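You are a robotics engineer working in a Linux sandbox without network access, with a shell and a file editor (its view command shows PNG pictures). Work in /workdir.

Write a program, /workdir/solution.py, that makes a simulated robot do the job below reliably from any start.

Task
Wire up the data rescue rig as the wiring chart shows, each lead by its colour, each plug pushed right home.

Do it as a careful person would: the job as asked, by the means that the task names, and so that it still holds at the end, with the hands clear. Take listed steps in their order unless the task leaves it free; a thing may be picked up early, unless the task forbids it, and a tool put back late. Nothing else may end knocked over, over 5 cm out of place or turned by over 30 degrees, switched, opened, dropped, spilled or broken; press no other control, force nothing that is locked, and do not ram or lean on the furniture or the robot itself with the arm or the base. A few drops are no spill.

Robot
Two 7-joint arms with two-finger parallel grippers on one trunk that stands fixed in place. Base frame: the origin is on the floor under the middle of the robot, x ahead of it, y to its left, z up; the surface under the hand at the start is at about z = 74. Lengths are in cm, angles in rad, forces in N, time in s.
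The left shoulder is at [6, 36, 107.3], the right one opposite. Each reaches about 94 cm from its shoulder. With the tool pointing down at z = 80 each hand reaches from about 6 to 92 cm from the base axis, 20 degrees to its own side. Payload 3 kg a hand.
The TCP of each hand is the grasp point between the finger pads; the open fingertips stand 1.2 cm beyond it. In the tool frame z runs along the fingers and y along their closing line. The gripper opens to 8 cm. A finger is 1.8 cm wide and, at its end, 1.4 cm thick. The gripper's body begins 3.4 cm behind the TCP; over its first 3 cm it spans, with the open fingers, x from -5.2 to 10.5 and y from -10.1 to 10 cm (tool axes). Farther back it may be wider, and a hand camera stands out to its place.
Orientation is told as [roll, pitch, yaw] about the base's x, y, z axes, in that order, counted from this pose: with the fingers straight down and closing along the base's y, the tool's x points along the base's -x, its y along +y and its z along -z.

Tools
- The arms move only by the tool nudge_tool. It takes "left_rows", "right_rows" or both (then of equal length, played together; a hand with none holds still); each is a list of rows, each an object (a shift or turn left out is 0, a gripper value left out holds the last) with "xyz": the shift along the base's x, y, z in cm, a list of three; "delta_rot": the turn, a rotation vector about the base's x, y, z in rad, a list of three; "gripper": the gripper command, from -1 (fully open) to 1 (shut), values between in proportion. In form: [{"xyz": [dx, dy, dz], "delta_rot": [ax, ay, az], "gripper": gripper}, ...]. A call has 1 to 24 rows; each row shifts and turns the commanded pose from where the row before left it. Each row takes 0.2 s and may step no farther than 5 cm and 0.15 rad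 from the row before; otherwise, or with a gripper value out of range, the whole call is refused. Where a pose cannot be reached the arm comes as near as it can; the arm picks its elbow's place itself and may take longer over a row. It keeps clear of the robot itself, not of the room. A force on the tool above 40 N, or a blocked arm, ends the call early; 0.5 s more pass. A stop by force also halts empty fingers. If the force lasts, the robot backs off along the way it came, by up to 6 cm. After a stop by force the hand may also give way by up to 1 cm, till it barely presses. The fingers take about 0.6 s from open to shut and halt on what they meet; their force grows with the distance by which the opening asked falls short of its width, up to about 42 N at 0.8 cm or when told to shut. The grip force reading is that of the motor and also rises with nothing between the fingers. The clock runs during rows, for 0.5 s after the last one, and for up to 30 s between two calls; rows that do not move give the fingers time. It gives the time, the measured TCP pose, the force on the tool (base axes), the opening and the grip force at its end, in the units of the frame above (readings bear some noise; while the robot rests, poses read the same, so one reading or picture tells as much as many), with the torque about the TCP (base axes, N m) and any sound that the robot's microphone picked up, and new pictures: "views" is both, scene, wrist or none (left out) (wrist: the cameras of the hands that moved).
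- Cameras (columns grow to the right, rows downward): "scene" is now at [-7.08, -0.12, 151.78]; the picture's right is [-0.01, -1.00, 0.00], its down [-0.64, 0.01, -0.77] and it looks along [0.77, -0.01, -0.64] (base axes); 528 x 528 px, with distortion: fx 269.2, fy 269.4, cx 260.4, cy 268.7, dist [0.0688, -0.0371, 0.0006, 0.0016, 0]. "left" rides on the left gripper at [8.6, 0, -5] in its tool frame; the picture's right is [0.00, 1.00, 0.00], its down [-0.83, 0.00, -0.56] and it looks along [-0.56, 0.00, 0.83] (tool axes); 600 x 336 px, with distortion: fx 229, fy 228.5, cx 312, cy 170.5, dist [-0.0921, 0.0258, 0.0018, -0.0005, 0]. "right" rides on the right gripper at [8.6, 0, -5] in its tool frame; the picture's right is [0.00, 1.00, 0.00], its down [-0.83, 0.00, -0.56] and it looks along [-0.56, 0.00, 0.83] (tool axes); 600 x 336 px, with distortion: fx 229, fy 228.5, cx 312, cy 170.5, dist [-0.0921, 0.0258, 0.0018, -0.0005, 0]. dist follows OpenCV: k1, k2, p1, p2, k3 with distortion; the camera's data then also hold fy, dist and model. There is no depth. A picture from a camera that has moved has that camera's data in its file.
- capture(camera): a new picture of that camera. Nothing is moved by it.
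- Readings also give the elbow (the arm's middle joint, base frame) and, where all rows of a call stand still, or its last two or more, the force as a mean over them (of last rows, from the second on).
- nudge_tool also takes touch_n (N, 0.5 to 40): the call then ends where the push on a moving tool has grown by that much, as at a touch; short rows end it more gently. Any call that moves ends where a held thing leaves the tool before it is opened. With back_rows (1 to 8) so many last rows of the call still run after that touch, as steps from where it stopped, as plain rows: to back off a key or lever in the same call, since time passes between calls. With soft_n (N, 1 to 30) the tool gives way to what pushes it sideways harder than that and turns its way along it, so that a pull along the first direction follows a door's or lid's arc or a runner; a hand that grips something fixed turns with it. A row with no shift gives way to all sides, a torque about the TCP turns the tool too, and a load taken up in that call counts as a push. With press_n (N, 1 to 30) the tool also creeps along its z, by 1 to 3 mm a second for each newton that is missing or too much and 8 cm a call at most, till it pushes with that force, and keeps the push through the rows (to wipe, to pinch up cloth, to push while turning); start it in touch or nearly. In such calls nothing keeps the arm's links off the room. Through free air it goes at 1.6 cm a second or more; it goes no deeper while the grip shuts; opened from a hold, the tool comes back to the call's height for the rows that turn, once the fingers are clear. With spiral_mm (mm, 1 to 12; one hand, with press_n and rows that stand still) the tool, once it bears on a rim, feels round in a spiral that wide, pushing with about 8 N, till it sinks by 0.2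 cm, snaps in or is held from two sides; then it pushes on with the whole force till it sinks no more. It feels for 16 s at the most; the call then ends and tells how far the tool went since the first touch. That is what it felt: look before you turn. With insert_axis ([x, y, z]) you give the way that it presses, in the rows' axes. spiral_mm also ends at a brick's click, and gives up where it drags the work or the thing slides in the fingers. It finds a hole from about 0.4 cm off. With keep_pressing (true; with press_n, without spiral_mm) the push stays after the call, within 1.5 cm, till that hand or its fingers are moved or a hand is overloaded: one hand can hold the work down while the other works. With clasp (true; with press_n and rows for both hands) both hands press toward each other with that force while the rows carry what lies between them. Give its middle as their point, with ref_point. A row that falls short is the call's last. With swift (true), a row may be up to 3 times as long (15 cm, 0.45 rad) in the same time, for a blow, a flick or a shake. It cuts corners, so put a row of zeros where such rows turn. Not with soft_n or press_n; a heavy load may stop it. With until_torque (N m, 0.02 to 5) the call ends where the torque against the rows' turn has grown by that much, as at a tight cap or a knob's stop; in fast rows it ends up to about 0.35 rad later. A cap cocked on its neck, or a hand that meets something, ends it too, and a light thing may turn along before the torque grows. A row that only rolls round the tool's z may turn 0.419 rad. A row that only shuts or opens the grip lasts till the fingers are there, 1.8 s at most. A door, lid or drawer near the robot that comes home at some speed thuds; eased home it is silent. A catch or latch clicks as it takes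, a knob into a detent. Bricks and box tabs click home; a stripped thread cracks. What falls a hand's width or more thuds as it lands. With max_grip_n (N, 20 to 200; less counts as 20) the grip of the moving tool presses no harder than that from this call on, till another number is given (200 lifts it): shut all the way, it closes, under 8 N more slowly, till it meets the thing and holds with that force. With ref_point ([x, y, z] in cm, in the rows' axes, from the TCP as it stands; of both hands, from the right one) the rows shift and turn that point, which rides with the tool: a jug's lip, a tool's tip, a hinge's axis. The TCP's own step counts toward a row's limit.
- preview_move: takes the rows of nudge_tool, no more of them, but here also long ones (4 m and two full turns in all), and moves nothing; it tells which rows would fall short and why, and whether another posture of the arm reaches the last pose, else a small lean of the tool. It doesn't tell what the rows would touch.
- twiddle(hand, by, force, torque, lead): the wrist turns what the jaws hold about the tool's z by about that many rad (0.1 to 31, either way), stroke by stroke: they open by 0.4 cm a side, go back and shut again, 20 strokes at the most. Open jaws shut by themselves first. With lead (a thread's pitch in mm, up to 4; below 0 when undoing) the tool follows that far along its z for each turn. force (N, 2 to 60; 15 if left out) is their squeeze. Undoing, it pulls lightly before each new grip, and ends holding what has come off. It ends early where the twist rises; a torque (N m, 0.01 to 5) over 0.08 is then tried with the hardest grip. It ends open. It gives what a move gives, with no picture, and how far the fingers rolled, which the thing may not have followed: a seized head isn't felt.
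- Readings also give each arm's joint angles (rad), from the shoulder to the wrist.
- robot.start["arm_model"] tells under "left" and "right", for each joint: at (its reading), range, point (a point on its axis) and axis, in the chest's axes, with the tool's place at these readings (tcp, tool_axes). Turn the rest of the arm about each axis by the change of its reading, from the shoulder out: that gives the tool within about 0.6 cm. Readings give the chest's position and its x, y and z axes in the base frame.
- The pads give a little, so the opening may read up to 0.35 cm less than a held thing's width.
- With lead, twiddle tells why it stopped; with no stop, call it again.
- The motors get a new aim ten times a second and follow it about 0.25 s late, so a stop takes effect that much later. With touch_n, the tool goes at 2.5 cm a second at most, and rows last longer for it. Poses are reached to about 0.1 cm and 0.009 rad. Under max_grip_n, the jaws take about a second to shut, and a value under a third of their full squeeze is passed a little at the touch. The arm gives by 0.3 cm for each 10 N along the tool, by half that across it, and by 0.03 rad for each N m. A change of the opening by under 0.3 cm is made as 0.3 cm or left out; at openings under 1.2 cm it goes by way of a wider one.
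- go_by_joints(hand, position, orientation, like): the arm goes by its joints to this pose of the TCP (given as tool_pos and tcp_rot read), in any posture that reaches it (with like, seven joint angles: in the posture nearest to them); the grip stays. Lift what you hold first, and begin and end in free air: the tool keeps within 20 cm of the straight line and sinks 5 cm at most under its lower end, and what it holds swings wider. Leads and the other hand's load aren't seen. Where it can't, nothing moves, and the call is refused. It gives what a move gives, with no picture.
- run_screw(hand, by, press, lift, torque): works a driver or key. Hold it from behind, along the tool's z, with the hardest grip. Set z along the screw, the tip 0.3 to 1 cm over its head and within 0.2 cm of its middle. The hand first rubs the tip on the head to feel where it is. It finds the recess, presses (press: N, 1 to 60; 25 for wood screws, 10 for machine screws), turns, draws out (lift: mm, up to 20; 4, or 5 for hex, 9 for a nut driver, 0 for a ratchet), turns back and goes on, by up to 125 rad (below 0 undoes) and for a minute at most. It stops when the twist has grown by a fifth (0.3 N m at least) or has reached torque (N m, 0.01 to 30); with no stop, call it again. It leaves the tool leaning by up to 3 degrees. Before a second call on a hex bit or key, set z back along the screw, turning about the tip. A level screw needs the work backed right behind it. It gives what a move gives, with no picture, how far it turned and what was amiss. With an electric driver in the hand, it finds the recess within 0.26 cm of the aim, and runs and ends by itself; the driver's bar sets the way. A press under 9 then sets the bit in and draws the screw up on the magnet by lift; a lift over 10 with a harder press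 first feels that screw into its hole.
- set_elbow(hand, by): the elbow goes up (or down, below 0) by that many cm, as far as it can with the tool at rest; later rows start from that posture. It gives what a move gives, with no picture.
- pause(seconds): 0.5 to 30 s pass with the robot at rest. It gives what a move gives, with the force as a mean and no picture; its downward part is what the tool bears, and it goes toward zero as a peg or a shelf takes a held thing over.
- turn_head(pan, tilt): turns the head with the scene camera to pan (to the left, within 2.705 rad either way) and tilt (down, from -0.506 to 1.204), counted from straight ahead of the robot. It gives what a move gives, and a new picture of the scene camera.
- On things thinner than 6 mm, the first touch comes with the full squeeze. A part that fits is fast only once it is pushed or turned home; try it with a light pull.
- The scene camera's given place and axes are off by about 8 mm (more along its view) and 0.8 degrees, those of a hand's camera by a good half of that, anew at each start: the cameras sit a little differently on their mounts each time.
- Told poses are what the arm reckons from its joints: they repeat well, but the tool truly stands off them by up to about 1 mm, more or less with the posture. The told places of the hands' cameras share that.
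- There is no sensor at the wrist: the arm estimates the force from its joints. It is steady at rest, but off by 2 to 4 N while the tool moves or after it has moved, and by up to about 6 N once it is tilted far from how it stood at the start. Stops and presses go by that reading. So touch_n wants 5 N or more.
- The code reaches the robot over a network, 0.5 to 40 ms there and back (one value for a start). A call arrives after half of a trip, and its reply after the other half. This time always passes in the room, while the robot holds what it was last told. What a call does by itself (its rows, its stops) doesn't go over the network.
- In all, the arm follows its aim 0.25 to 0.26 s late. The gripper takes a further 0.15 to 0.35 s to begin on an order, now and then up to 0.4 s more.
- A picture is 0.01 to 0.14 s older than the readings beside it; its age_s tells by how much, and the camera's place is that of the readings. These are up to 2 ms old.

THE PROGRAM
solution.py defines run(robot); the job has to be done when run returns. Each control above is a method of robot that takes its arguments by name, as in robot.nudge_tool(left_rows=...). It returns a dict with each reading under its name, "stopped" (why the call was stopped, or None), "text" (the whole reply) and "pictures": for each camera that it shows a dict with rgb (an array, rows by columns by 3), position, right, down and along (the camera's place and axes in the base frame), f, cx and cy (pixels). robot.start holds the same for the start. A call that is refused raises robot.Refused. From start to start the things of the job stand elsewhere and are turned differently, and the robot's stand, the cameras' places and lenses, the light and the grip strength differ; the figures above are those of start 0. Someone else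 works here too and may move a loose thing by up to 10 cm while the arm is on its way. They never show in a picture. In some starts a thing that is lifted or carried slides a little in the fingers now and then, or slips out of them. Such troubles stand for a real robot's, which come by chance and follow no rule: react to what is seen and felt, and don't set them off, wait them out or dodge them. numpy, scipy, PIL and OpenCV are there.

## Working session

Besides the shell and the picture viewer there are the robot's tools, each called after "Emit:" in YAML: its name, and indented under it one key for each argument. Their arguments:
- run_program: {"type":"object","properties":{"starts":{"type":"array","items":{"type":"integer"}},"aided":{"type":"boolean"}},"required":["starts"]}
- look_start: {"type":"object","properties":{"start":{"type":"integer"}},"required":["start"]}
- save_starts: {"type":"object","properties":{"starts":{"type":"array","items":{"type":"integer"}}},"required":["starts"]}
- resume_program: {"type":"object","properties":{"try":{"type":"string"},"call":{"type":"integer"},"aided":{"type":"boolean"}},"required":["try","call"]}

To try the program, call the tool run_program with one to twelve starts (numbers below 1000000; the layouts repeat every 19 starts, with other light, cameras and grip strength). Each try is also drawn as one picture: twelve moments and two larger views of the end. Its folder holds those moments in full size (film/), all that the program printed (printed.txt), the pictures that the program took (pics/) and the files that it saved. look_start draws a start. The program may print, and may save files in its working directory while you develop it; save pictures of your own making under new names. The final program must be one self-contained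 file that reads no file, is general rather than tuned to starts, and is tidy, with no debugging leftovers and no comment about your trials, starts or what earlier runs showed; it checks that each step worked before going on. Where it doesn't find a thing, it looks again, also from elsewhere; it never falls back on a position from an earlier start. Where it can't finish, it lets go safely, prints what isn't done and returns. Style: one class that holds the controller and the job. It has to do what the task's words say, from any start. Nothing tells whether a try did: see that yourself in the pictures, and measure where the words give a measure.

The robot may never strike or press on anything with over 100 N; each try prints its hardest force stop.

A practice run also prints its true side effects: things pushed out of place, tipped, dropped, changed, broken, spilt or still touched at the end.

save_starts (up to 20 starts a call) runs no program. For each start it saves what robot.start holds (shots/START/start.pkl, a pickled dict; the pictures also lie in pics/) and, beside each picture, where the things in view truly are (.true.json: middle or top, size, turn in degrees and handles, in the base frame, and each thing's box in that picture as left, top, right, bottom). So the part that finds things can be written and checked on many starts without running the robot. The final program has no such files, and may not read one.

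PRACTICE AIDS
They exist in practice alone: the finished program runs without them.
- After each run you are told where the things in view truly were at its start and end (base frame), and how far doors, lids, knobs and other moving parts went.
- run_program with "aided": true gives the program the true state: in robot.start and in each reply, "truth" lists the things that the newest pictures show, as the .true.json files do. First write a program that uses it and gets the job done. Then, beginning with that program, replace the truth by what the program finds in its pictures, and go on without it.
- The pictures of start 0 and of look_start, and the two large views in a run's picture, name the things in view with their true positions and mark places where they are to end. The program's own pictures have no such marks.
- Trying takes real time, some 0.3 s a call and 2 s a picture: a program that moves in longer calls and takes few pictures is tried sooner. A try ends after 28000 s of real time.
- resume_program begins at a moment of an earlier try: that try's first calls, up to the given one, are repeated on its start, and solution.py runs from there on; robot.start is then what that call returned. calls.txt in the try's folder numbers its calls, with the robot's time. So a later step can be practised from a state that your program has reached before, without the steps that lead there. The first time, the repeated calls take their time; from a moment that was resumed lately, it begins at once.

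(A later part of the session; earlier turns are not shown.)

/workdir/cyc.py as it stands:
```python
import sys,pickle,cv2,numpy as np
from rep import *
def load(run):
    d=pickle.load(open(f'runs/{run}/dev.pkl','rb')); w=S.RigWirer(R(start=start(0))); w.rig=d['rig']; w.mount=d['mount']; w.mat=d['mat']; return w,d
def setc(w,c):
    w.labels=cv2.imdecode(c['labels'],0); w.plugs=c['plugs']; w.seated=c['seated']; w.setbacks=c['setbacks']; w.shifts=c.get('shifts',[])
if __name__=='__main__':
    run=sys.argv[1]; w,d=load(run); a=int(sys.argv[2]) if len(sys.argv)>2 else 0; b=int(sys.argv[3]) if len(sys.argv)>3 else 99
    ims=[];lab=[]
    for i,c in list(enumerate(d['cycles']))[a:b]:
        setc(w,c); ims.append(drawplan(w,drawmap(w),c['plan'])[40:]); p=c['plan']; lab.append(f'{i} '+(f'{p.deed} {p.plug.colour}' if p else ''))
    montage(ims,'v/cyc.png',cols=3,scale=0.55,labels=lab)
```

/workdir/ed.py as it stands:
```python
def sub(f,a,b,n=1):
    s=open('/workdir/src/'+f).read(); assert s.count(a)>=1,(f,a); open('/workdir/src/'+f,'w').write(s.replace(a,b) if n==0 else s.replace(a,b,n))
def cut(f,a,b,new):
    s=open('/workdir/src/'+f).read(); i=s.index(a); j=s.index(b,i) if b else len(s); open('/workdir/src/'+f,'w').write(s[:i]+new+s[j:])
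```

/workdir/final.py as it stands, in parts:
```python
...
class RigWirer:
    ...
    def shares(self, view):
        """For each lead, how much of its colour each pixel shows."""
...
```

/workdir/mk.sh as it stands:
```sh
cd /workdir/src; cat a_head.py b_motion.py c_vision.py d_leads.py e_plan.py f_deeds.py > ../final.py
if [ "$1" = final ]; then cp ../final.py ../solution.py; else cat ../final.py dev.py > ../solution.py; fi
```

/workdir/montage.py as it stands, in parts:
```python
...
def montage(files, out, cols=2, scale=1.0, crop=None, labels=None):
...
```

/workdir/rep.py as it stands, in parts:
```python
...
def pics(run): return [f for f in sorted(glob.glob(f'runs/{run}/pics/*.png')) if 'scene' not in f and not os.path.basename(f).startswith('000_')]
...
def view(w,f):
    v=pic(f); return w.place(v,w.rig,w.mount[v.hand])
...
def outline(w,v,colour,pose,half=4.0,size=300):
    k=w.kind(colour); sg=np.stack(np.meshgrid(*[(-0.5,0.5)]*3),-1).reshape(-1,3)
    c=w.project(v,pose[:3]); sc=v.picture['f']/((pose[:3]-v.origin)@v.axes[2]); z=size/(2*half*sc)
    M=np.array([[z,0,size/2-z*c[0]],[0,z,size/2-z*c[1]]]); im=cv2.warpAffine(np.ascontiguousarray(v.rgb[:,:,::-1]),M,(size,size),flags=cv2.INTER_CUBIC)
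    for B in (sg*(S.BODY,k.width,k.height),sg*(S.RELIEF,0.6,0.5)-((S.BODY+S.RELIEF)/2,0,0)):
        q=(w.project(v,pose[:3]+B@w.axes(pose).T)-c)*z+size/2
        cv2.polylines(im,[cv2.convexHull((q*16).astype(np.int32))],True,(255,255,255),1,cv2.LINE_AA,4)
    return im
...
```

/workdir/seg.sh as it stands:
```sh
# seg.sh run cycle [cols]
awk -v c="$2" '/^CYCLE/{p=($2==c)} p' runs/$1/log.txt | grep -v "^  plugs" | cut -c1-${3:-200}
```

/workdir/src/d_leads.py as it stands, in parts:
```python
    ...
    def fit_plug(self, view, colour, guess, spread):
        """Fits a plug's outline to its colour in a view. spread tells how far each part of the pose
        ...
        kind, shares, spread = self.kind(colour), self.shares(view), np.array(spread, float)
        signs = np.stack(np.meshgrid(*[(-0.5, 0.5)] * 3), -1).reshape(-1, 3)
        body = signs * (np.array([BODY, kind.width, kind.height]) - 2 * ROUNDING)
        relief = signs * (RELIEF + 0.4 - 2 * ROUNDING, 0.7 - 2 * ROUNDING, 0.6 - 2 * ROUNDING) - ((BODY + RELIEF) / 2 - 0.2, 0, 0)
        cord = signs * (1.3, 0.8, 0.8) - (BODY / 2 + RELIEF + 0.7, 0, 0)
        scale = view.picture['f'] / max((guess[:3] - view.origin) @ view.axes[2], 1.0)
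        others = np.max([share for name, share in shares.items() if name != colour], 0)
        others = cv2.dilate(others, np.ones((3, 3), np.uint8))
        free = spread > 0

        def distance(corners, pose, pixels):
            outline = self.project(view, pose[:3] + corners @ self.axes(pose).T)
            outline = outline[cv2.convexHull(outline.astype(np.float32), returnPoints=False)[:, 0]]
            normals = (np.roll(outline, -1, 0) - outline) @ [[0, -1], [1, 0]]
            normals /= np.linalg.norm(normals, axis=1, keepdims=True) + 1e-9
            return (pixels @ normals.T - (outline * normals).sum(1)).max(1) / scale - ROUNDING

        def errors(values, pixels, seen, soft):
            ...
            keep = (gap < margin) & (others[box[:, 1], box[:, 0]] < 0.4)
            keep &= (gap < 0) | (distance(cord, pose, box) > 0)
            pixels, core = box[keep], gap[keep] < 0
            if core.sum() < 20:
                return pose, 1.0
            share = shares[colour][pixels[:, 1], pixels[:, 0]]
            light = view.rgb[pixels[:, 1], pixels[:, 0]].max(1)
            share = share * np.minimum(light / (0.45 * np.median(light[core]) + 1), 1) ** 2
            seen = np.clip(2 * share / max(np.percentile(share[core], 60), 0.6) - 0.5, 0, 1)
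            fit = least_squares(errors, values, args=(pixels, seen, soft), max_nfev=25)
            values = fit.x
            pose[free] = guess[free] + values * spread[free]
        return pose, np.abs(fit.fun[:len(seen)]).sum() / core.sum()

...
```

Emit:
run_program:
  starts: [1,2,3,4,5,6,7,8]
  aided: true

```text
start 1: the program ran to its end; ended at 667 s after 409 calls; force stops 0; side effects: none; picture: runs/012_start1/film.png
truly, at the start (base frame, cm): red lead middle [58.9, 4.9, 74.3]; red plug middle [59.6, 26.4, 74.6], turned -11.0 degrees; red plug middle [59.7, -16.6, 74.6], turned 171.0 degrees; yellow lead middle [53.4, 10.0, 74.3]; yellow plug middle [56.4, 35.3, 74.6], turned -7.0 degrees; yellow plug middle [50.5, -15.4, 74.6], turned 173.0 degrees; blue lead middle [65.4, 5.6, 74.2]; blue plug middle [65.4, 27.6, 74.5], turned 0.0 degrees; blue plug middle [65.4, -16.4, 74.5], turned 180.0 degrees; green lead middle [55.2, -7.1, 74.4]; green plug middle [61.4, 13.2, 74.7], turned -38.0 degrees; green plug middle [54.8, -29.0, 74.6], turned 172.0 degrees; cleaning pen middle [64.9, 49.7, 80.3], turned -90.0 degrees; screen cleaner middle [58.3, 49.7, 79.6], turned -90.0 degrees; soft brush middle [55.0, 56.3, 79.9], turned -90.0 degrees; swab tube middle [61.6, 56.3, 79.7], turned -90.0 degrees
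truly, at the end (base frame, cm): red lead middle [56.2, 21.3, 75.4]; red plug middle [67.2, 30.3, 77.2], turned -90.0 degrees; red plug middle [67.2, 12.7, 77.2], turned -90.0 degrees; yellow lead middle [55.3, 9.7, 75.6]; yellow plug middle [67.2, 22.7, 77.2], turned -90.0 degrees; yellow plug middle [67.2, -2.8, 77.3], turned -90.0 degrees; blue lead middle [56.0, -0.1, 75.6]; blue plug middle [67.2, 6.3, 77.3], turned -91.0 degrees; blue plug middle [67.2, -7.6, 77.2], turned -90.0 degrees; green lead middle [56.7, -19.3, 75.5]; green plug middle [67.4, -17.1, 77.2], turned -90.0 degrees; green plug middle [67.4, -26.1, 77.2], turned -90.0 degrees; soft brush middle [55.0, 56.3, 79.9], turned -90.0 degrees; screen cleaner middle [58.3, 49.7, 79.6], turned -90.0 degrees; swab tube middle [61.6, 56.3, 79.7], turned -90.0 degrees; cleaning pen middle [64.9, 49.7, 80.3], turned -90.0 degrees
Trying again: the yellow plug has slipped
Trying again: the yellow plug has slipped
Trying again: the yellow plug has slipped
All eight plugs are home.
 0:g-g. 1:r-g 2:g-g. 3:g-yx! 4:g-yx! 5:r-b 6:c-b 7:r-b 8:g-b. 9:c-b 10:g-b. 11:d-r. 12:c-r 13:g-r. 14:d-yx! 15:g-y. 16:g-y.

start 2: the program ran to its end; ended at 525 s after 348 calls; force stops 1, the hardest at 55 N; side effects: none; picture: runs/012_start2/film.png
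truly, at the start (base frame, cm): red lead middle [49.1, 25.5, 74.3]; red plug middle [52.3, 47.3, 74.6], turned -9.0 degrees; red plug middle [45.8, 3.7, 74.6], turned 171.0 degrees; yellow lead middle [51.0, 7.3, 74.3]; yellow plug middle [52.7, 32.8, 74.6], turned -4.0 degrees; yellow plug middle [49.5, -18.2, 74.6], turned 176.0 degrees; blue lead middle [58.0, 8.0, 74.2]; blue plug middle [57.7, 30.0, 74.5], turned 1.0 degrees; blue plug middle [58.4, -14.0, 74.5], turned -179.0 degrees; green lead middle [55.0, -4.8, 74.3]; green plug middle [56.3, 17.4, 74.6], turned -3.0 degrees; green plug middle [53.8, -26.9, 74.6], turned 177.0 degrees; lithium cell middle [61.7, -44.7, 75.3], turned 90.0 degrees; lithium cell middle [56.5, -44.7, 75.3], turned -90.0 degrees; lithium cell middle [66.9, -44.7, 75.3], turned -90.0 degrees; wiring chart middle [86.9, 4.6, 87.3], turned -95.0 degrees
truly, at the end (base frame, cm): red lead middle [51.2, 31.8, 75.4]; red plug middle [62.2, 40.3, 77.2], turned -90.0 degrees; red plug middle [62.2, 22.7, 77.1], turned -90.0 degrees; yellow lead middle [50.3, 19.6, 75.3]; yellow plug middle [62.2, 32.7, 77.2], turned -90.0 degrees; yellow plug middle [62.2, 7.2, 77.2], turned -90.0 degrees; blue lead middle [51.3, 7.8, 75.6]; blue plug middle [62.2, 16.3, 77.2], turned -90.0 degrees; blue plug middle [62.2, 2.4, 77.2], turned -90.0 degrees; green lead middle [50.9, -13.1, 75.5]; green plug middle [62.4, -7.2, 77.2], turned -90.0 degrees; green plug middle [62.4, -16.1, 77.2], turned -90.0 degrees; soft brush middle [50.0, 66.3, 79.9], turned -90.0 degrees; screen cleaner middle [53.3, 59.7, 79.6], turned -90.0 degrees; swab tube middle [56.6, 66.3, 79.7], turned -90.0 degrees; cleaning pen middle [59.9, 59.7, 80.3], turned -90.0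 degrees
Trying again: the green plug is not squarely in the fingers
Trying again: the blue plug is not squarely in the fingers
All eight plugs are home.
 0:g-r. 1:g-y. 2:g-y. 3:c-r 4:g-r. 5:r-b 6:g-b. 7:d-g. 8:g-g! 9:r-b 10:g-b! againx 11:g-g. 12:c-b 13:g-b.

start 3: the program ran to its end; ended at 524 s after 333 calls; force stops 0; side effects: none; picture: runs/012_start3/film.png
truly, at the start (base frame, cm): red lead middle [57.0, 13.9, 74.7]; red plug middle [56.9, 35.4, 74.6], turned -7.0 degrees; red plug middle [51.2, -5.5, 74.8], turned 140.0 degrees; yellow lead middle [46.4, -6.5, 74.3]; yellow plug middle [47.2, 19.0, 74.6], turned -2.0 degrees; yellow plug middle [45.7, -32.0, 74.6], turned 178.0 degrees; blue lead middle [50.9, 4.2, 74.2]; blue plug middle [52.5, 25.1, 74.5], turned -27.0 degrees; blue plug middle [52.8, -17.6, 74.5], turned 177.0 degrees; green lead middle [58.4, -4.0, 74.3]; green plug middle [58.3, 18.2, 74.6], turned 0.0 degrees; green plug middle [58.5, -26.2, 74.6], turned -180.0 degrees; lithium cell middle [56.5, -54.7, 75.3], turned -90.0 degrees; lithium cell middle [61.7, -54.7, 75.3], turned 90.0 degrees; lithium cell middle [66.9, -54.7, 75.3], turned -90.0 degrees; cleaning pen middle [59.9, 49.7, 80.3], turned -90.0 degrees
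truly, at the end (base frame, cm): red lead middle [51.3, 22.6, 75.5]; red plug middle [62.2, 30.3, 77.2], turned -90.0 degrees; red plug middle [62.2, 12.7, 77.2], turned -90.0 degrees; yellow lead middle [50.6, 9.9, 75.2]; yellow plug middle [62.2, 22.7, 77.2], turned -90.0 degrees; yellow plug middle [62.2, -2.8, 77.2], turned -90.0 degrees; blue lead middle [52.2, 2.5, 75.6]; blue plug middle [62.2, 6.3, 77.2], turned -90.0 degrees; blue plug middle [62.2, -7.6, 77.2], turned -90.0 degrees; green lead middle [51.0, -23.4, 75.5]; green plug middle [62.4, -17.2, 77.2], turned -90.0 degrees; green plug middle [62.4, -26.1, 77.2], turned -90.0 degrees; soft brush middle [50.0, 56.3, 79.9], turned -90.0 degrees; screen cleaner middle [53.3, 49.7, 79.6], turned -90.0 degrees; swab tube middle [56.6, 56.3, 79.7], turned -90.0 degrees; cleaning pen middle [59.9, 49.7, 80.3], turned -90.0 degrees
Trying again: the green plug is not squarely in the fingers
Trying again: the green plug is not squarely in the fingers
All eight plugs are home.
 0:d-b. 1:g-y. 2:g-y. 3:r-g 4:g-b. 5:d-g. 6:g-g! 7:g-g! 8:r-r 9:d-r. 10:c-r 11:g-r. 12:c-g 13:g-g.

start 4: the program ran to its end; ended at 490 s after 299 calls; force stops 0; side effects: none; picture: runs/012_start4/film.png
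truly, at the start (base frame, cm): red lead middle [49.8, 4.1, 74.4]; red plug middle [55.5, 25.3, 74.6], turned -15.0 degrees; red plug middle [43.4, -16.8, 74.6], turned 163.0 degrees; yellow lead middle [50.3, 7.0, 74.3]; yellow plug middle [49.4, 32.5, 74.6], turned 2.0 degrees; yellow plug middle [51.4, -18.5, 74.6], turned -178.0 degrees; blue lead middle [60.8, -10.3, 74.2]; blue plug middle [60.6, 11.7, 74.5], turned 1.0 degrees; blue plug middle [61.1, -32.3, 74.5], turned -179.0 degrees; green lead middle [54.1, -7.0, 74.3]; green plug middle [55.2, 15.2, 74.6], turned -3.0 degrees; green plug middle [53.1, -29.2, 74.6], turned 177.0 degrees; cleaning pen middle [59.9, 54.7, 80.3], turned -90.0 degrees; screen cleaner middle [53.3, 54.7, 79.6], turned -90.0 degrees; lithium cell middle [56.5, -49.7, 75.3], turned -90.0 degrees; lithium cell middle [61.7, -49.7, 75.3], turned 90.0 degrees
truly, at the end (base frame, cm): red lead middle [53.6, 23.1, 75.6]; red plug middle [62.2, 35.3, 77.2], turned 90.0 degrees; red plug middle [62.2, 17.7, 77.2], turned -90.0 degrees; yellow lead middle [50.4, 13.9, 75.4]; yellow plug middle [62.2, 27.7, 77.2], turned -120.0 degrees; yellow plug middle [62.2, 2.2, 77.2], turned -90.0 degrees; blue lead middle [51.6, 1.9, 75.5]; blue plug middle [62.2, 11.3, 77.2], turned -89.0 degrees; blue plug middle [62.2, -2.6, 77.2], turned -90.0 degrees; green lead middle [50.9, -17.5, 75.4]; green plug middle [62.4, -12.2, 77.2], turned -90.0 degrees; green plug middle [62.4, -21.1, 77.2], turned -90.0 degrees; soft brush middle [50.0, 61.3, 79.9], turned -90.0 degrees; screen cleaner middle [53.3, 54.7, 79.6], turned -90.0 degrees; swab tube middle [56.6, 61.3, 79.7], turned -90.0 degrees; cleaning pen middle [59.9, 54.7, 80.3], turned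 -90.0 degrees
All eight plugs are home.
 0:g-r. 1:d-y. 2:c-r 3:g-r. 4:g-y. 5:r-b 6:g-b. 7:c-b 8:g-b. 9:c-g 10:d-g. 11:g-g.

start 5: the program ran to its end; ended at 455 s after 308 calls; force stops 0; side effects: none; picture: runs/012_start5/film.png
truly, at the start (base frame, cm): red lead middle [45.3, 10.4, 74.3]; red plug middle [47.3, 32.4, 74.6], turned -5.0 degrees; red plug middle [43.2, -11.5, 74.6], turned 175.0 degrees; yellow lead middle [59.1, 8.7, 74.3]; yellow plug middle [58.3, 34.2, 74.6], turned 2.0 degrees; yellow plug middle [59.9, -16.8, 74.6], turned -178.0 degrees; blue lead middle [56.6, -6.6, 74.2]; blue plug middle [53.1, 15.1, 74.5], turned 9.0 degrees; blue plug middle [60.3, -28.3, 74.5], turned -171.0 degrees; green lead middle [54.0, -17.7, 74.3]; green plug middle [57.3, 4.2, 74.7], turned -9.0 degrees; green plug middle [50.8, -39.7, 74.6], turned 172.0 degrees; cleaning pen middle [59.9, 44.7, 80.3], turned -90.0 degrees; screen cleaner middle [53.3, 44.7, 79.6], turned -90.0 degrees; swab tube middle [56.6, 51.3, 79.7], turned -90.0 degrees; soft brush middle [50.0, 51.3, 79.9], turned -90.0 degrees
truly, at the end (base frame, cm): red lead middle [51.2, 17.1, 75.5]; red plug middle [62.2, 25.3, 77.2], turned -90.0 degrees; red plug middle [62.2, 7.7, 77.2], turned -90.0 degrees; yellow lead middle [53.4, 6.6, 75.4]; yellow plug middle [62.2, 17.7, 77.2], turned -90.0 degrees; yellow plug middle [62.2, -7.8, 77.1], turned 8.0 degrees; blue lead middle [51.0, -5.4, 75.6]; blue plug middle [62.2, 1.3, 77.2], turned -90.0 degrees; blue plug middle [62.2, -12.6, 77.2], turned -90.0 degrees; green lead middle [50.9, -27.6, 75.4]; green plug middle [62.4, -22.2, 77.2], turned -90.0 degrees; green plug middle [62.4, -31.1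, 77.2], turned -90.0 degrees; soft brush middle [50.0, 51.3, 79.9], turned -90.0 degrees; swab tube middle [56.6, 51.3, 79.7], turned -90.0 degrees; screen cleaner middle [53.3, 44.7, 79.6], turned -90.0 degrees; lithium cell middle [56.5, -59.7, 75.3], turned -90.0 degrees
All eight plugs are home.
 0:g-g. 1:r-g 2:g-g. 3:g-y. 4:d-r. 5:r-y againx 6:g-yx again. 7:d-b. 8:g-r. 9:g-b.

start 6: the program ran to its end; ended at 504 s after 330 calls; force stops 1, the hardest at 40 N; side effects: none; picture: runs/012_start6/film.png
truly, at the start (base frame, cm): red lead middle [44.4, 4.3, 74.3]; red plug middle [42.9, 26.2, 74.6], turned 4.0 degrees; red plug middle [45.8, -17.7, 74.6], turned -176.0 degrees; yellow lead middle [58.9, 13.2, 74.3]; yellow plug middle [58.0, 38.7, 74.6], turned 2.0 degrees; yellow plug middle [60.7, -12.3, 74.6], turned -173.0 degrees; blue lead middle [57.3, -0.3, 74.4]; blue plug middle [62.3, 21.1, 74.5], turned -14.0 degrees; blue plug middle [53.7, -22.0, 74.5], turned 173.0 degrees; green lead middle [59.0, -12.5, 74.3]; green plug middle [60.4, 9.6, 74.6], turned -4.0 degrees; green plug middle [57.6, -34.7, 74.6], turned 176.0 degrees; cleaning pen middle [59.9, 49.7, 80.3], turned -90.0 degrees; screen cleaner middle [53.3, 49.7, 79.6], turned -90.0 degrees; swab tube middle [56.6, 56.3, 79.7], turned -90.0 degrees; air blower middle [63.2, 56.3, 80.5], turned -90.0 degrees
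truly, at the end (base frame, cm): red lead middle [51.2, 22.2, 75.5]; red plug middle [62.2, 30.3, 77.2], turned -90.0 degrees; red plug middle [62.2, 12.7, 77.2], turned -90.0 degrees; yellow lead middle [51.6, 11.1, 75.3]; yellow plug middle [62.2, 22.7, 77.2], turned -90.0 degrees; yellow plug middle [62.2, -2.8, 77.2], turned -90.0 degrees; blue lead middle [51.8, -3.0, 75.6]; blue plug middle [62.2, 6.3, 77.2], turned -90.0 degrees; blue plug middle [62.2, -7.6, 77.2], turned -90.0 degrees; green lead middle [51.1, -23.3, 75.5]; green plug middle [62.4, -17.2, 77.2], turned -90.0 degrees; green plug middle [62.4, -26.1, 77.2], turned -90.0 degrees; soft brush middle [50.0, 56.3, 79.9], turned -90.0 degrees; screen cleaner middle [53.3, 49.7, 79.6], turned -90.0 degrees; swab tube middle [56.6, 56.3, 79.7], turned -90.0 degrees; cleaning pen middle [59.9, 49.7, 80.3], turned -90.0 degrees
Trying again: stopped in row 8 (left hand): the force on the tool passed its limit at 40 N (the readings are from after the stop); the commanded pose is now the measured one
Trying again: the blue cord is not in the fingers
All eight plugs are home.
 0:g-r. 1:g-y. 2:g-r. 3:r-g 4:g-g. 5:r-y 6:g-y. 7:r-g! 8:r-b 9:d-b. 10:c-b! 11:r-b 12:g-b. 13:c-g 14:g-g.

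start 7: the program ran to its end; ended at 527 s after 335 calls; force stops 0; side effects: none; picture: runs/012_start7/film.png
truly, at the start (base frame, cm): red lead middle [45.6, 1.9, 74.3]; red plug middle [46.0, 23.9, 74.6], turned -1.0 degrees; red plug middle [45.2, -20.1, 74.6], turned 179.0 degrees; yellow lead middle [57.5, 6.2, 74.3]; yellow plug middle [54.3, 31.5, 74.6], turned 7.0 degrees; yellow plug middle [60.7, -19.1, 74.6], turned -173.0 degrees; blue lead middle [47.8, -16.4, 74.2]; blue plug middle [52.0, 5.2, 74.5], turned -11.0 degrees; blue plug middle [43.8, -38.0, 74.5], turned 169.0 degrees; green lead middle [55.7, -14.4, 74.3]; green plug middle [54.5, 7.6, 74.6], turned 8.0 degrees; green plug middle [55.0, -36.6, 74.6], turned 177.0 degrees; cleaning pen middle [59.9, 44.7, 80.3], turned -90.0 degrees; screen cleaner middle [53.3, 44.7, 79.6], turned -90.0 degrees; wiring chart middle [84.3, -4.8, 87.3], turned -90.0 degrees; lithium cell middle [56.5, -59.7, 75.3], turned -90.0 degrees
truly, at the end (base frame, cm): red lead middle [51.2, 16.7, 75.5]; red plug middle [62.2, 25.3, 77.2], turned -90.0 degrees; red plug middle [62.2, 7.7, 77.2], turned -90.0 degrees; yellow lead middle [54.5, 5.3, 75.4]; yellow plug middle [62.2, 17.7, 77.2], turned -90.0 degrees; yellow plug middle [62.2, -7.8, 77.2], turned -90.0 degrees; blue lead middle [51.0, -6.1, 75.6]; blue plug middle [62.2, 1.3, 77.2], turned -90.0 degrees; blue plug middle [62.2, -12.6, 77.2], turned -90.0 degrees; green lead middle [50.9, -28.2, 75.5]; green plug middle [62.4, -22.2, 77.2], turned -90.0 degrees; green plug middle [62.4, -31.1, 77.2], turned -90.0 degrees; soft brush middle [50.0, 51.3, 79.9], turned -90.0 degrees; swab tube middle [56.6, 51.3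, 79.7], turned -90.0 degrees; screen cleaner middle [53.3, 44.7, 79.6], turned -90.0 degrees; lithium cell middle [56.5, -59.7, 75.3], turned -90.0 degrees
Trying again: stopped in row 5 (right hand): the force on the tool changed by as much as was asked; the commanded pose now lies on the row's line, as far along as the tool got
Trying again: the green plug is not squarely in the fingers
Trying again: the green plug is not squarely in the fingers
All eight plugs are home.
 0:g-r. 1:g-y. 2:g-r. 3:r-y! 4:c-b 5:g-b. 6:r-y 7:g-y. 8:g-b. 9:r-g 10:d-g. 11:g-g! 12:g-g! 13:c-g 14:g-g.

start 8: the program ran to its end; ended at 501 s after 327 calls; force stops 0; side effects: none; picture: runs/012_start8/film.png
truly, at the start (base frame, cm): red lead middle [44.8, 16.9, 74.3]; red plug middle [44.0, 39.0, 74.6], turned 2.0 degrees; red plug middle [45.5, -5.1, 74.6], turned -178.0 degrees; yellow lead middle [49.2, 7.9, 74.3]; yellow plug middle [49.3, 33.4, 74.6], turned 0.0 degrees; yellow plug middle [49.2, -17.7, 74.6], turned 180.0 degrees; blue lead middle [58.5, -3.6, 74.3]; blue plug middle [55.0, 18.1, 74.5], turned 7.0 degrees; blue plug middle [62.2, -25.3, 74.5], turned -174.0 degrees; green lead middle [59.3, -14.7, 74.3]; green plug middle [59.3, 6.8, 74.6], turned 12.0 degrees; green plug middle [60.1, -35.4, 74.6], turned -153.0 degrees; lithium cell middle [56.5, -54.7, 75.3], turned -90.0 degrees; lithium cell middle [61.7, -54.7, 75.3], turned 90.0 degrees; lithium cell middle [66.9, -54.7, 75.3], turned -90.0 degrees; cleaning pen middle [59.9, 49.7, 80.3], turned -90.0 degrees
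truly, at the end (base frame, cm): red lead middle [51.2, 22.2, 75.6]; red plug middle [62.2, 30.3, 77.2], turned -90.0 degrees; red plug middle [62.2, 12.7, 77.2], turned -90.0 degrees; yellow lead middle [50.3, 10.1, 75.3]; yellow plug middle [62.2, 22.7, 77.2], turned -90.0 degrees; yellow plug middle [62.2, -2.8, 77.2], turned -90.0 degrees; blue lead middle [51.0, -1.6, 75.6]; blue plug middle [62.2, 6.3, 77.2], turned -90.0 degrees; blue plug middle [62.2, -7.6, 77.2], turned -90.0 degrees; green lead middle [51.0, -23.4, 75.5]; green plug middle [62.4, -17.2, 77.2], turned -90.0 degrees; green plug middle [62.4, -26.1, 77.2], turned -90.0 degrees; soft brush middle [50.0, 56.3, 79.9], turned -90.0 degrees; screen cleaner middle [53.3, 49.7, 79.6], turned -90.0 degrees; swab tube middle [56.6, 56.3, 79.7], turned -90.0 degrees; cleaning pen middle [59.9, 49.7, 80.3], turned -90.0 degrees
Trying again: stopped in row 3 (right hand): the force on the tool changed by as much as was asked; the commanded pose now lies on the row's line, as far along as the tool got
Trying again: the green plug is not squarely in the fingers
Trying again: the green plug is not squarely in the fingers
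All eight plugs are home.
 0:g-y. 1:g-y. 2:d-r. 3:g-r. 4:r-b! 5:r-b 6:d-b. 7:g-b. 8:r-g 9:d-g. 10:g-g! 11:g-g! 12:c-g 13:g-g.
```

```bash
cd /workdir && bash seg.sh 012_start1 3 170; python cyc.py 012_start1 0 9
```

```text
CYCLE 3 t 128.7 pic 26 cpu 0.2 seats g-0.02/0.10 g-0.11/0.07
  PLAN grasp yellow [-18.13 -15.32   0.6    0.     0.   -93.54] cost 1.8 {'socket': 'cloner 19 V', 'hand': 'left', 'gap': 0.42, 'draw': None}
     132.3 right [-31.35 -57.01  30.06   0.23   0.    -0.37] lag [-0.2  -0.06 -0.06] F [-1.  0.  2.] 8.0 [-0.3 -0.5 -0.3  2.6 -0.2  1.  -0.5]  
     136.2 left [-18.39 -18.85   8.99   0.     9.8  -93.65] lag [0.04 0.04 0.01] F [ 0. -2. -1.] 2.21 [ 0.8  0.9  0.2  1.4 -0.3  1.1 -0.5]  
   fit pic 30 yellow guess [-18.13 -15.32   0.6    0.     0.   -93.54] -> [-18.14 -15.4    0.6    0.     0.   -93.27] 0.09
      true [-18.05 -15.5    0.6    0.     0.   266.86] [74.0, 75.2]
     137.5 left [-18.22 -15.14   9.07   0.11  -6.02 -93.36] lag [ 0.1   0.09 -0.07] F [-0. -0. -1.] 2.21 [ 0.6  0.7  0.3  1.8 -0.2  0.6 -0.7]  
     138.6 left [-18.21 -15.15   4.3    0.    -5.9  -93.36] lag [0.09 0.1  0.01] F [ 0. -1. -0.] 2.21 [ 0.6  0.8  0.3  1.7 -0.2  0.6 -0.7]  
     140.7 left [-18.1  -14.97   1.71   0.    -5.9  -93.36] lag [0.07 0.03 0.01] F [-0. -1. -1.] 2.21 [ 0.6  0.8  0.3  1.7 -0.2  0.5 -0.7]  
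     grip left 1.1 43.8  
     153.8 left [-6.75 -2.78  4.36  0.11 -6.13 -0.43] lag [ 0.04 -0.02 -0.05] F [-0. -1.  1.] 1.1 [ 0.7  0.8 -0.1  1.7  0.1  0.5  0.6]  
   fit pic 31 yellow guess [-6.33 -2.78  3.25  0.11 -0.23 -0.42] -> [-6.33 -2.68  2.45  0.11 -0.23 -0.42] 0.2
      true [-6.21 -2.83  3.3   0.    1.   -1.14] [76.6, 77.9]
   socket cloner 19 V [0.   0.04 0.02]
     155.4 left [-3.81 -2.87  5.13  0.11 -6.02 -0.43] lag [ 0.1   0.01 -0.  ] F [-0.  0. -2.] 1.1 [ 0.7  0.8 -0.1  1.6  0.1  0.6  0.6]  
     156.3 left [-3.39 -2.83  5.17  0.11 -6.13 -0.43] lag [ 0.08 -0.03 -0.04] F [-0. -1.  0.] 1.1 [ 0.7  0.8 -0.1  1.6  0.1  0.6  0.6]  
     157.8 left [-2.64 -2.92  5.04  0.23 -5.79 -0.43] lag [0.38 0.07 0.09] F [-8. -0.  0.] 1.1 [ 0.7  0.8 -0.1  1.6  0.1  0.6  0.6]  
     158.8 left [-2.63 -2.92  5.04  0.17 -5.61 -0.55] lag [0.62 0.07 0.09] F [-14.  -0.   1.] 1.1 [ 0.7  0.9 -0.1  1.6  0.1  0.7  0.6]  
     159.7 left [-2.61 -2.94  5.04  0.29 -5.39 -0.55] lag [0.85 0.09 0.09] F [-22.   2.   3.] 1.09 [ 0.7  0.9 -0.1  1.6  0.1  0.7  0.6]  
     160.7 left [-2.6  -2.97  5.04  0.4  -5.21 -0.43] lag [1.09 0.12 0.09] F [-28.   3.   5.] 1.09 [ 0.7  0.9 -0.1  1.6  0.1  0.7  0.6]  
     161.6 left [-2.57 -2.99  5.01  0.4  -5.1  -0.43] lag [1.16 0.14 0.12] F [-30.   4.   5.] 1.09 [ 0.7  0.9 -0.1  1.6  0.1  0.7  0.6]  
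     162.9 left [-2.65 -2.91  5.11  0.11 -5.67  0.03] lag [0.18 0.06 0.02] F [-5.  0.  1.] 1.09 [ 0.7  0.8 -0.1  1.6  0.1  0.6  0.6]  
   push (False, np.float64(0.03809411306076571))
     164.1 left [-3.79 -2.85  5.14  0.11 -5.79  0.03] lag [ 0.08 -0.01 -0.01] F [-1. -0. -1.] 1.09 [ 0.7  0.8 -0.1  1.6  0.1  0.6  0.6]  
   fit pic 32 yellow guess [-3.52 -2.74  3.23  0.11  0.11  0.04] -> [-3.52 -2.75  3.61  0.11  0.11  0.04] 0.3
      true [-3.31 -2.84  4.1   0.    1.   -0.14] [77.4, 78.7]
  TROUBLE the yellow plug has slipped
     170.5 left [-13.56  -2.84   1.75   0.11  -5.79   0.03] lag [ 0.06 -0.02  0.04] F [-2.  1. -0.] 1.09 [ 0.8  0.7 -0.1  2.   0.   0.4  0.7]  
     grip left 2.29 0.1  
     173.1 left [-13.61  -2.84  15.98   0.11  -5.9   -0.09] lag [ 0.11 -0.02  0.02] F [ 0. -1. -2.] 2.29 [ 0.8  0.4 -0.2  2.  -0.   0.7  0.7]  
```

View /workdir/v/cyc.png

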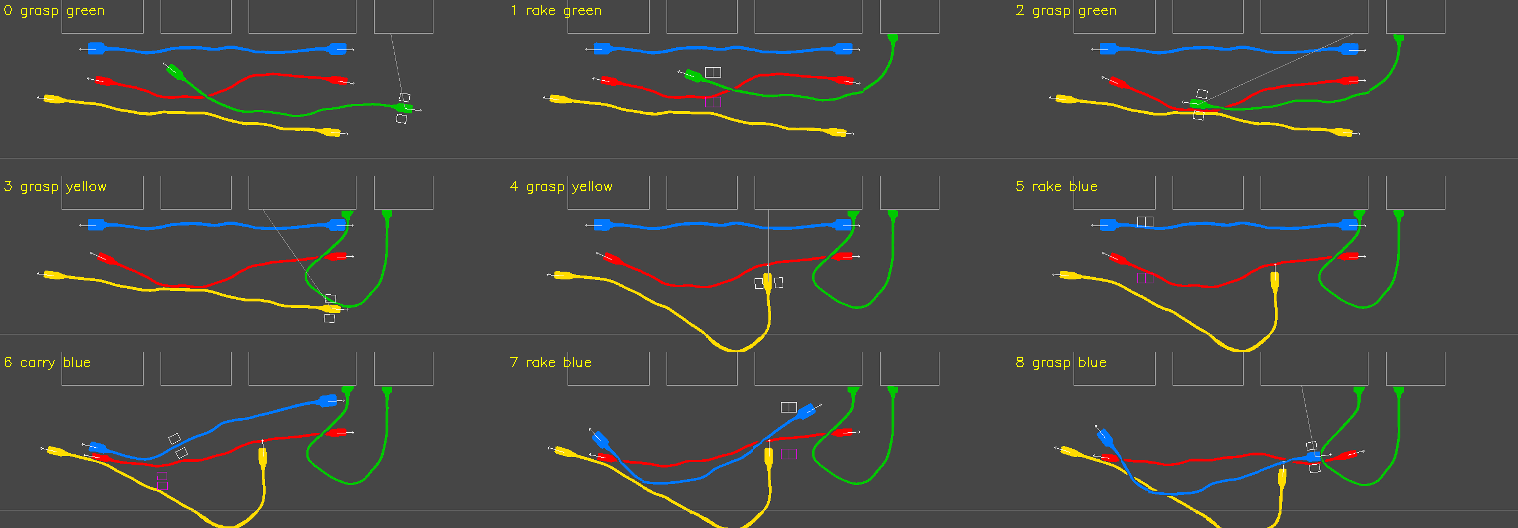

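```bash
cd /workdir && cat > t12.py <<'EOF'
from cyc import *
import sys
run=sys.argv[1]; w,d=load(run); F=pics(run); ims=[]
for n in map(int,sys.argv[2:]):
    f=[f for f in d['fits'] if f[0]==n][0]; v=view(w,F[n])
    ims.append(outline(w,v,f[1],f[2])); ims.append(outline(w,v,f[1],f[3]))
    sh=w.shares(v)[f[1]]; v.rgb=np.repeat(np.clip(sh*180,0,255).astype(np.uint8)[...,None],3,2); ims.append(outline(w,v,f[1],f[2]))
montage(ims,'v/a.png',cols=6,scale=0.85)
EOF
python t12.py 012_start1 30 31 32 38
```

```text
(no output)
```

View /workdir/v/a.png

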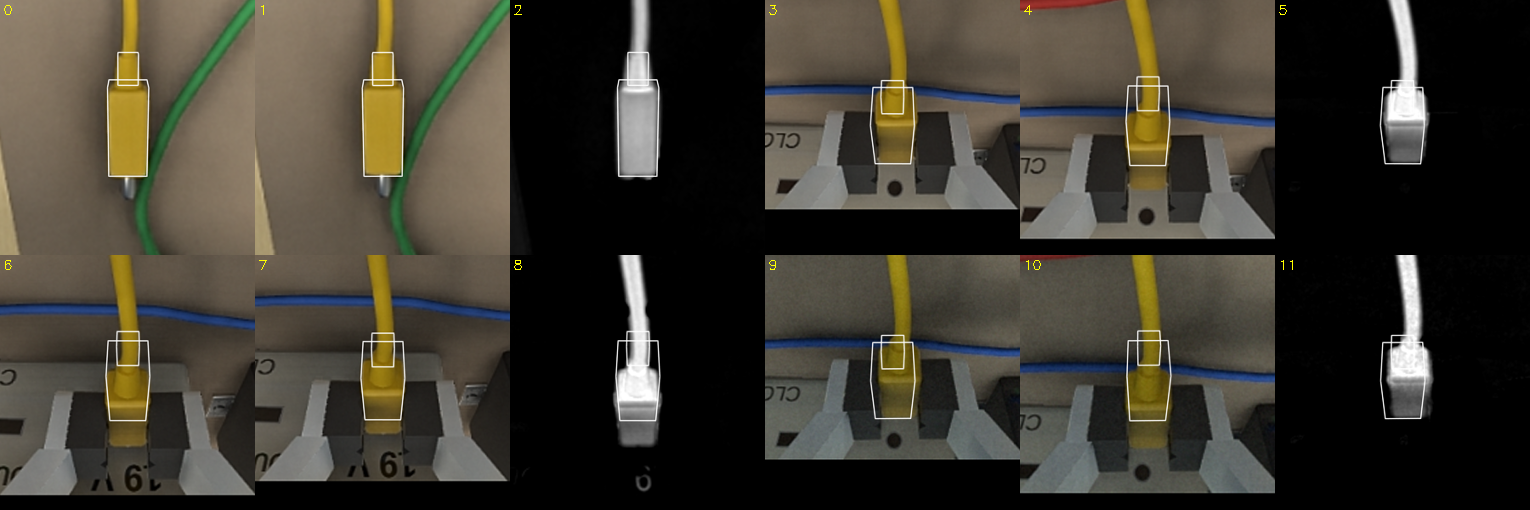

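```bash
cd /workdir && cat > t13.py <<'EOF'
from cyc import *
import re,sys
def truths(run):
    T={}; n=None
    for l in open(f'runs/{run}/log.txt'):
        m=re.match(r'\s+fit pic (\d+)',l)
        if m: n=int(m[1])
        m=re.match(r'\s+true \[(.*?)\]',l)
        if m and n not in T: T[n]=np.array(m[1].split(),float)
    return T
if __name__=='__main__':
  E={'hand':[],'mat':[]}
  for run in sorted(os.path.basename(r) for r in glob.glob('runs/'+sys.argv[1]+'*')):
    w,d=load(run); F=pics(run); T=truths(run)
    for n,col,g,p,mis,spread in d['fits']:
        if n not in T: continue
        v=view(w,F[n]); q,m=w.fit_plug(v,col,g,spread); t=T[n]
        k='hand' if spread[0]==0 else 'mat'
        E[k].append(np.r_[g[:3]-t[:3],q[:3]-t[:3],(np.degrees(q[5])-t[5]+180)%360-180,m])
        e=E[k][-1]
        if k=='hand' and (abs(e[5])>0.2 or abs(e[2])>0.15 or m>0.25) or k=='mat' and (np.hypot(*e[3:5])>0.3 or m>0.16): print(run,n,k,col,e.round(2),t[4])
  for k in E: e=np.array(E[k]); print(k,len(e),'mean',e.mean(0).round(2),'sd',e.std(0).round(2))
EOF
python t13.py 012; cat > /tmp/e1.py <<'EOF'
from ed import *
sub('d_leads.py',"""            seen = np.clip(2 * share / max(np.percentile(share[core], 60), 0.6) - 0.5, 0, 1)
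""","""            seen = np.clip(2 * share / full[pixels[:, 1], pixels[:, 0]] - 0.5, 0, 1)
""")
sub('d_leads.py',"""        free = spread > 0
""","""        full = np.clip(cv2.dilate(shares[colour], np.ones((5, 5), np.uint8)), 0.45, 0.85)
        free = spread > 0
""")
EOF
PYTHONPATH=. python /tmp/e1.py; bash mk.sh; echo; python t13.py 012
```

```text
012_start1 14 mat green [-0.03  0.47  0.05  0.23  0.24  0.05 -0.38  0.08] 0.0
012_start1 31 hand yellow [-0.12  0.05 -0.05 -0.12  0.15 -0.85  0.72  0.2 ] 1.0
012_start1 32 hand yellow [-0.21  0.1  -0.87 -0.21  0.09 -0.49  0.18  0.3 ] 1.0
012_start1 38 hand yellow [-0.05 -0.05 -0.03 -0.05  0.16 -0.94 -0.02  0.19] 0.0
012_start1 39 hand yellow [-0.27  0.17 -0.99 -0.27  0.16 -0.56 -0.02  0.32] 0.0
012_start1 89 hand yellow [ 0.08 -0.05  0.02  0.08  0.17 -0.85  0.4   0.21] 0.0
012_start1 90 hand yellow [-0.25  0.14 -0.93 -0.25  0.18 -0.48  0.39  0.3 ] 0.0
012_start1 96 hand yellow [-0.73 -0.02 -0.06 -0.73  0.08  0.1  -0.06  0.28] 0.0
012_start1 102 hand yellow [-0.13 -0.05 -0.05 -0.13  0.16 -0.47  0.08  0.26] -1.0
012_start3 42 mat green [0.11 0.52 0.05 0.23 0.23 0.05 0.46 0.08] 0.0
012_start5 50 mat yellow [ 0.01  0.03 -0.2  -0.07 -0.02 -0.2   1.74  0.18] 0.0
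012_start5 51 hand yellow [  0.03   0.    -0.31   0.03  -0.04  -0.08 -87.11   0.19] 8.0
012_start7 66 mat green [-0.02  0.33  0.05  0.03  0.31  0.05 -0.4   0.07] 0.0
hand 70 mean [-0.1   0.01 -0.06 -0.1   0.07 -0.08  1.9   0.13] sd [ 0.13  0.05  0.19  0.13  0.08  0.21 24.24  0.06]
mat 75 mean [-0.05  0.05 -0.01 -0.02  0.03 -0.01  3.21  0.09] sd [ 0.09  0.18  0.05  0.11  0.13  0.05 20.79  0.03]

012_start1 14 mat green [-0.03  0.47  0.05  0.23  0.24  0.05 -0.41  0.08] 0.0
012_start1 32 hand yellow [-0.21  0.1  -0.87 -0.21  0.09  0.01  0.18  0.09] 1.0
012_start1 39 hand yellow [-0.27  0.17 -0.99 -0.27  0.16  0.09 -0.02  0.08] 0.0
012_start1 90 hand yellow [-0.25  0.14 -0.93 -0.25  0.18  0.06  0.39  0.09] 0.0
012_start2 46 mat blue [ 0.09  0.1  -0.    0.    0.03 -0.    0.46  0.18] 0.0
012_start3 42 mat green [0.11 0.52 0.05 0.23 0.23 0.05 0.46 0.09] 0.0
012_start5 50 mat yellow [ 0.01  0.03 -0.2  -0.06 -0.04 -0.2   1.92  0.24] 0.0
012_start5 51 hand yellow [  0.03   0.    -0.31   0.03  -0.03   0.01 -87.11   0.09] 8.0
012_start7 50 mat yellow [-0.05  0.18 -0.   -0.02  0.09 -0.   -0.63  0.17] 0.0
012_start7 66 mat green [-0.02  0.33  0.05  0.03  0.31  0.05 -0.38  0.08] 0.0
hand 70 mean [-0.1   0.01 -0.06 -0.1   0.07  0.02  1.9   0.09] sd [ 0.13  0.05  0.19  0.13  0.08  0.06 24.24  0.02]
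mat 75 mean [-0.05  0.05 -0.01 -0.02  0.03 -0.01  3.23  0.11] sd [ 0.09  0.18  0.05  0.11  0.12  0.05 20.79  0.03]
```

```bash
cd /workdir && grep -n -B3 -A1 "passed its limit" runs/012_start2/log.txt runs/012_start6/log.txt | cut -c1-260; grep -n "^CYCLE\|PLAN" runs/012_start2/log.txt | sed -n 15,26p | cut -c1-250;  bash seg.sh 012_start2 10 200 | head -24; python cyc.py 012_start2 5 14
```

```text
runs/012_start2/log.txt-226-     380.9 left [-9.84 14.24  9.06 -0.29 -6.02 43.67] lag [-0.07 -0.05 -0.06] F [1. 1. 0.] 2.69 [ 0.4  0.3 -0.1  2.5 -0.2  0.3  1.2]  
runs/012_start2/log.txt-227-     382.0 left [-9.93 14.2   4.26 -0.17 -5.79 43.55] lag [ 0.02 -0.01  0.05] F [-0.  2. -2.] 2.69 [ 0.4  0.4 -0.1  2.4 -0.2  0.2  1.2]  
runs/012_start2/log.txt-228-     384.1 left [-9.75 14.18  1.99 -0.46 -5.96 43.67] lag [-0.15 -0.01 -0.23] F [5. 1. 4.] 2.72 [ 0.4  0.5 -0.1  2.4 -0.2  0.2  1.2]  
runs/012_start2/log.txt:229:     grip left 1.41 2.7  stopped in row 1 (left hand): the force on the tool passed its limit at 55 N (the readings are from after the stop); the commanded pose is now the measured one
runs/012_start2/log.txt-230-     grip left 2.72 0.0  
--
runs/012_start6/log.txt-160-     277.1 right [-26.6  -57.08  30.17   0.     0.    -0.04] lag [-0.03  0.06 -0.17] F [-1. -0.  0.] 7.96 [-0.2 -0.5 -0.4  2.6 -0.2  1.  -0.4]  
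runs/012_start6/log.txt-161-     279.5 left [ -3.27   1.47  10.19  -0.11 -15.99   0.24] lag [ 0.02  0.21 -0.19] F [ 1.  1. -0.] 0.0 [ 0.6  0.5 -0.   2.  -0.4  0.4  0.9]  
runs/012_start6/log.txt-162-     280.6 left [ -3.31   1.48   4.21  -0.11 -15.87   0.19] lag [ 0.06  0.2  -0.18] F [1. 1. 1.] 0.0 [ 0.6  0.7 -0.1  2.  -0.4  0.3  1. ]  
runs/012_start6/log.txt:163:     282.7 left [ -2.9    1.7    1.44  -0.11 -15.87   0.19] lag [0. 0. 0.] F [1. 0. 1.] 1.01 [ 0.6  0.7 -0.1  1.9 -0.4  0.2  1. ]  stopped in row 8 (left hand): the force on the tool passed its limit at 40 N (the readings are from a
runs/012_start6/log.txt:164:  TROUBLE stopped in row 8 (left hand): the force on the tool passed its limit at 40 N (the readings are from after the stop); the commanded pose is now the measured one
runs/012_start6/log.txt-165-     284.4 left [ -2.89   1.72  16.    -0.11 -15.87   0.19] lag [-0.01 -0.02  0.  ] F [ 3.  1. -1.] 0.0 [ 0.6  0.4  0.   2.  -0.3  0.5  0.9]  
160:CYCLE 7 t 272.8 pic 48 cpu 0.2 seats r-0.13/0.14 y0.03/0.10 y-0.02/0.10 r0.06/0.13 b-0.04/0.09
162:  PLAN grasp green [-10.44 -35.48   0.65   0.     0.   -66.07] cost 0.0 {'socket': 'store LAN', 'hand': 'right', 'gap': 0.15, 'draw': array([-16.  , -51.  ,  17.75,   0.  ,  -6.  , -90.  ])}
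191:CYCLE 8 t 326.1 pic 54 cpu 0.2 seats r-0.13/0.13 y-0.01/0.10 y-0.02/0.11 r0.00/0.12 b-0.04/0.08 g0.05/0.10
193:  PLAN grasp green [-18.67 -11.68   0.65   0.     0.    73.19] cost 0.5 {'socket': 'cloner LAN', 'hand': 'right', 'gap': 0.42, 'draw': None}
205:CYCLE 9 t 345.8 pic 59 cpu 0.2 seats r-0.11/0.12 y0.00/0.10 y-0.03/0.11 r0.03/0.13 b-0.07/0.09 g-0.00/0.11
207:  PLAN rake blue [-5.61 13.18  0.5   0.    0.   60.49] cost 5.4 {'hand': 'left', 'pose': array([ -5.67,   9.2 ,   1.37,   0.  , -10.  ,   0.  ]), 'end': array([-12.52,   9.2 ,   1.37,   0.  , -10.  ,   0.  ])}
219:CYCLE 10 t 373.3 pic 63 cpu 0.0 seats r-0.11/0.12 y-0.00/0.09 y-0.02/0.09 r0.02/0.13 b-0.05/0.08 g0.01/0.12
221:  PLAN grasp blue [-9.72 14.45  0.5   0.    0.   40.75] cost 3.5 {'socket': 'dock DATA', 'hand': 'left', 'gap': 0.42, 'draw': None}
247:CYCLE 11 t 416.3 pic 72 cpu 0.2 seats r-0.03/0.13 y-0.01/0.09 y-0.05/0.10 r0.01/0.12 b-0.08/0.08 g-0.04/0.12
249:  PLAN grasp green [-17.91 -11.89   0.65   0.     0.    66.52] cost 3.0 {'socket': 'cloner LAN', 'hand': 'right', 'gap': 0.15, 'draw': None}
276:CYCLE 12 t 456.9 pic 78 cpu 0.3 seats r0.02/0.13 y-0.05/0.09 y-0.03/0.10 r-0.02/0.13 b-0.05/0.08 g-0.02/0.12 g-0.05/0.07
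278:  PLAN carry blue [-9.77 14.85  0.5   0.    0.   45.91] cost 5.2 {'hand': 'left', 'pose': array([ -12.33,   12.08,    1.31,    0.  ,   -4.  , -109.69]), 'opening': np.float64(2.0530694955377387), 'path': array([-13.92,   6.08,   1.61,   0.  ,  -4
CYCLE 10 t 373.3 pic 63 cpu 0.0 seats r-0.11/0.12 y-0.00/0.09 y-0.02/0.09 r0.02/0.13 b-0.05/0.08 g0.01/0.12
  PLAN grasp blue [-9.72 14.45  0.5   0.    0.   40.75] cost 3.5 {'socket': 'dock DATA', 'hand': 'left', 'gap': 0.42, 'draw': None}
     377.2 right [-26.73 -67.12  30.01   0.17  -0.17  -0.28] lag [ 0.13  0.04 -0.01] F [-1.  1. -1.] 7.97 [-0.3 -0.5 -0.3  2.7 -0.2  1.  -0.4]  
     379.7 left [-7.01 16.76  9.01 -0.23 10.2  41.03] lag [-0.06 -0.02 -0.01] F [1. 2. 1.] 2.69 [0.1 0.4 0.1 2.3 0.2 0.6 0.7]  
   fit pic 67 blue guess [-9.72 14.45  0.5   0.    0.   40.75] -> [-9.66 14.43  0.5   0.    0.   43.65] 0.12
      true [-9.73 14.41  0.5   0.    0.   44.95] [74.0, 75.0]
     380.9 left [-9.84 14.24  9.06 -0.29 -6.02 43.67] lag [-0.07 -0.05 -0.06] F [1. 1. 0.] 2.69 [ 0.4  0.3 -0.1  2.5 -0.2  0.3  1.2]  
     382.0 left [-9.93 14.2   4.26 -0.17 -5.79 43.55] lag [ 0.02 -0.01  0.05] F [-0.  2. -2.] 2.69 [ 0.4  0.4 -0.1  2.4 -0.2  0.2  1.2]  
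     384.1 left [-9.75 14.18  1.99 -0.46 -5.96 43.67] lag [-0.15 -0.01 -0.23] F [5. 1. 4.] 2.72 [ 0.4  0.5 -0.1  2.4 -0.2  0.2  1.2]  
     grip left 1.41 2.7  stopped in row 1 (left hand): the force on the tool passed its limit at 55 N (the readings are from after the stop); the commanded pose is now the measured one
     grip left 2.72 0.0  
  TROUBLE the blue plug is not squarely in the fingers
     387.4 left [-9.68 14.12 15.76 -0.69 -5.61 43.73] lag [-0.02 -0.1   0.24] F [1. 1. 0.] 2.72 [ 0.4  0.1 -0.1  2.5 -0.1  0.5  1.1]  
   again dock 12 V {'colour': 'red', 'snapped': True, 'first': np.float64(-0.12106150595820764), 'pushes': 1, 'out': np.float64(0.054633850199935496), 'misfit': np.float64(0.13092788083629484), 'loose
     397.2 right [-26.53 -67.12  30.    -0.11   0.11  -0.33] lag [-0.07  0.04  0.  ] F [-0. -0. -0.] 7.97 [-0.2 -0.5 -0.3  2.6 -0.2  1.  -0.4]  
     399.2 left [-1.67 12.76  9.8  -0.23 -6.13  0.24] lag [-0.13 -0.06  0.2 ] F [2. 1. 2.] 2.18 [ 0.2  0.4 -0.   2.2 -0.   0.4  0.3]  
     400.3 left [-1.75 12.84  6.31 -0.23 -6.02  0.12] lag [-0.05 -0.14  0.28] F [-1.  2. -1.] 2.18 [ 0.2  0.5 -0.   2.2 -0.   0.3  0.3]  
     402.2 left [-1.8  12.68  4.05 -0.23 -6.02  0.12] lag [-0.05 -0.12  0.22] F [ 1. -0. -0.] 2.18 [ 0.3  0.6 -0.   2.2 -0.   0.3  0.3]  
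     grip left 1.12 38.0  
     404.2 left [-1.78 12.67  4.06 -0.23 -5.79  0.07] lag [ 0.28 -0.11  0.21] F [-12.  -0.   5.] 1.12 [ 0.2  0.6 -0.   2.2 -0.   0.3  0.3]  
     405.1 left [-1.77 12.66  4.07 -0.11 -5.5   0.18] lag [ 0.52 -0.1   0.2 ] F [-17.   2.   8.] 1.12 [ 0.3  0.6 -0.   2.2 -0.   0.3  0.3]  
     406.0 left [-1.76 12.65  4.07 -0.06 -5.27  0.12] lag [ 0.76 -0.09  0.2 ] F [-23.   1.  10.] 1.12 [ 0.2  0.6 -0.   2.2 -0.   0.3  0.3]  
     406.9 left [-1.75 12.65  4.08  0.   -4.98  0.07] lag [ 0.99 -0.09  0.19] F [-31.   1.  12.] 1.12 [ 0.2  0.6 -0.   2.2 -0.   0.3  0.3]  
     408.1 left [-1.76 12.66  4.06 -0.11 -5.67  0.07] lag [ 0.11 -0.1   0.21] F [-7.  1.  4.] 1.12 [ 0.3  0.6 -0.   2.2 -0.   0.3  0.3]  
```

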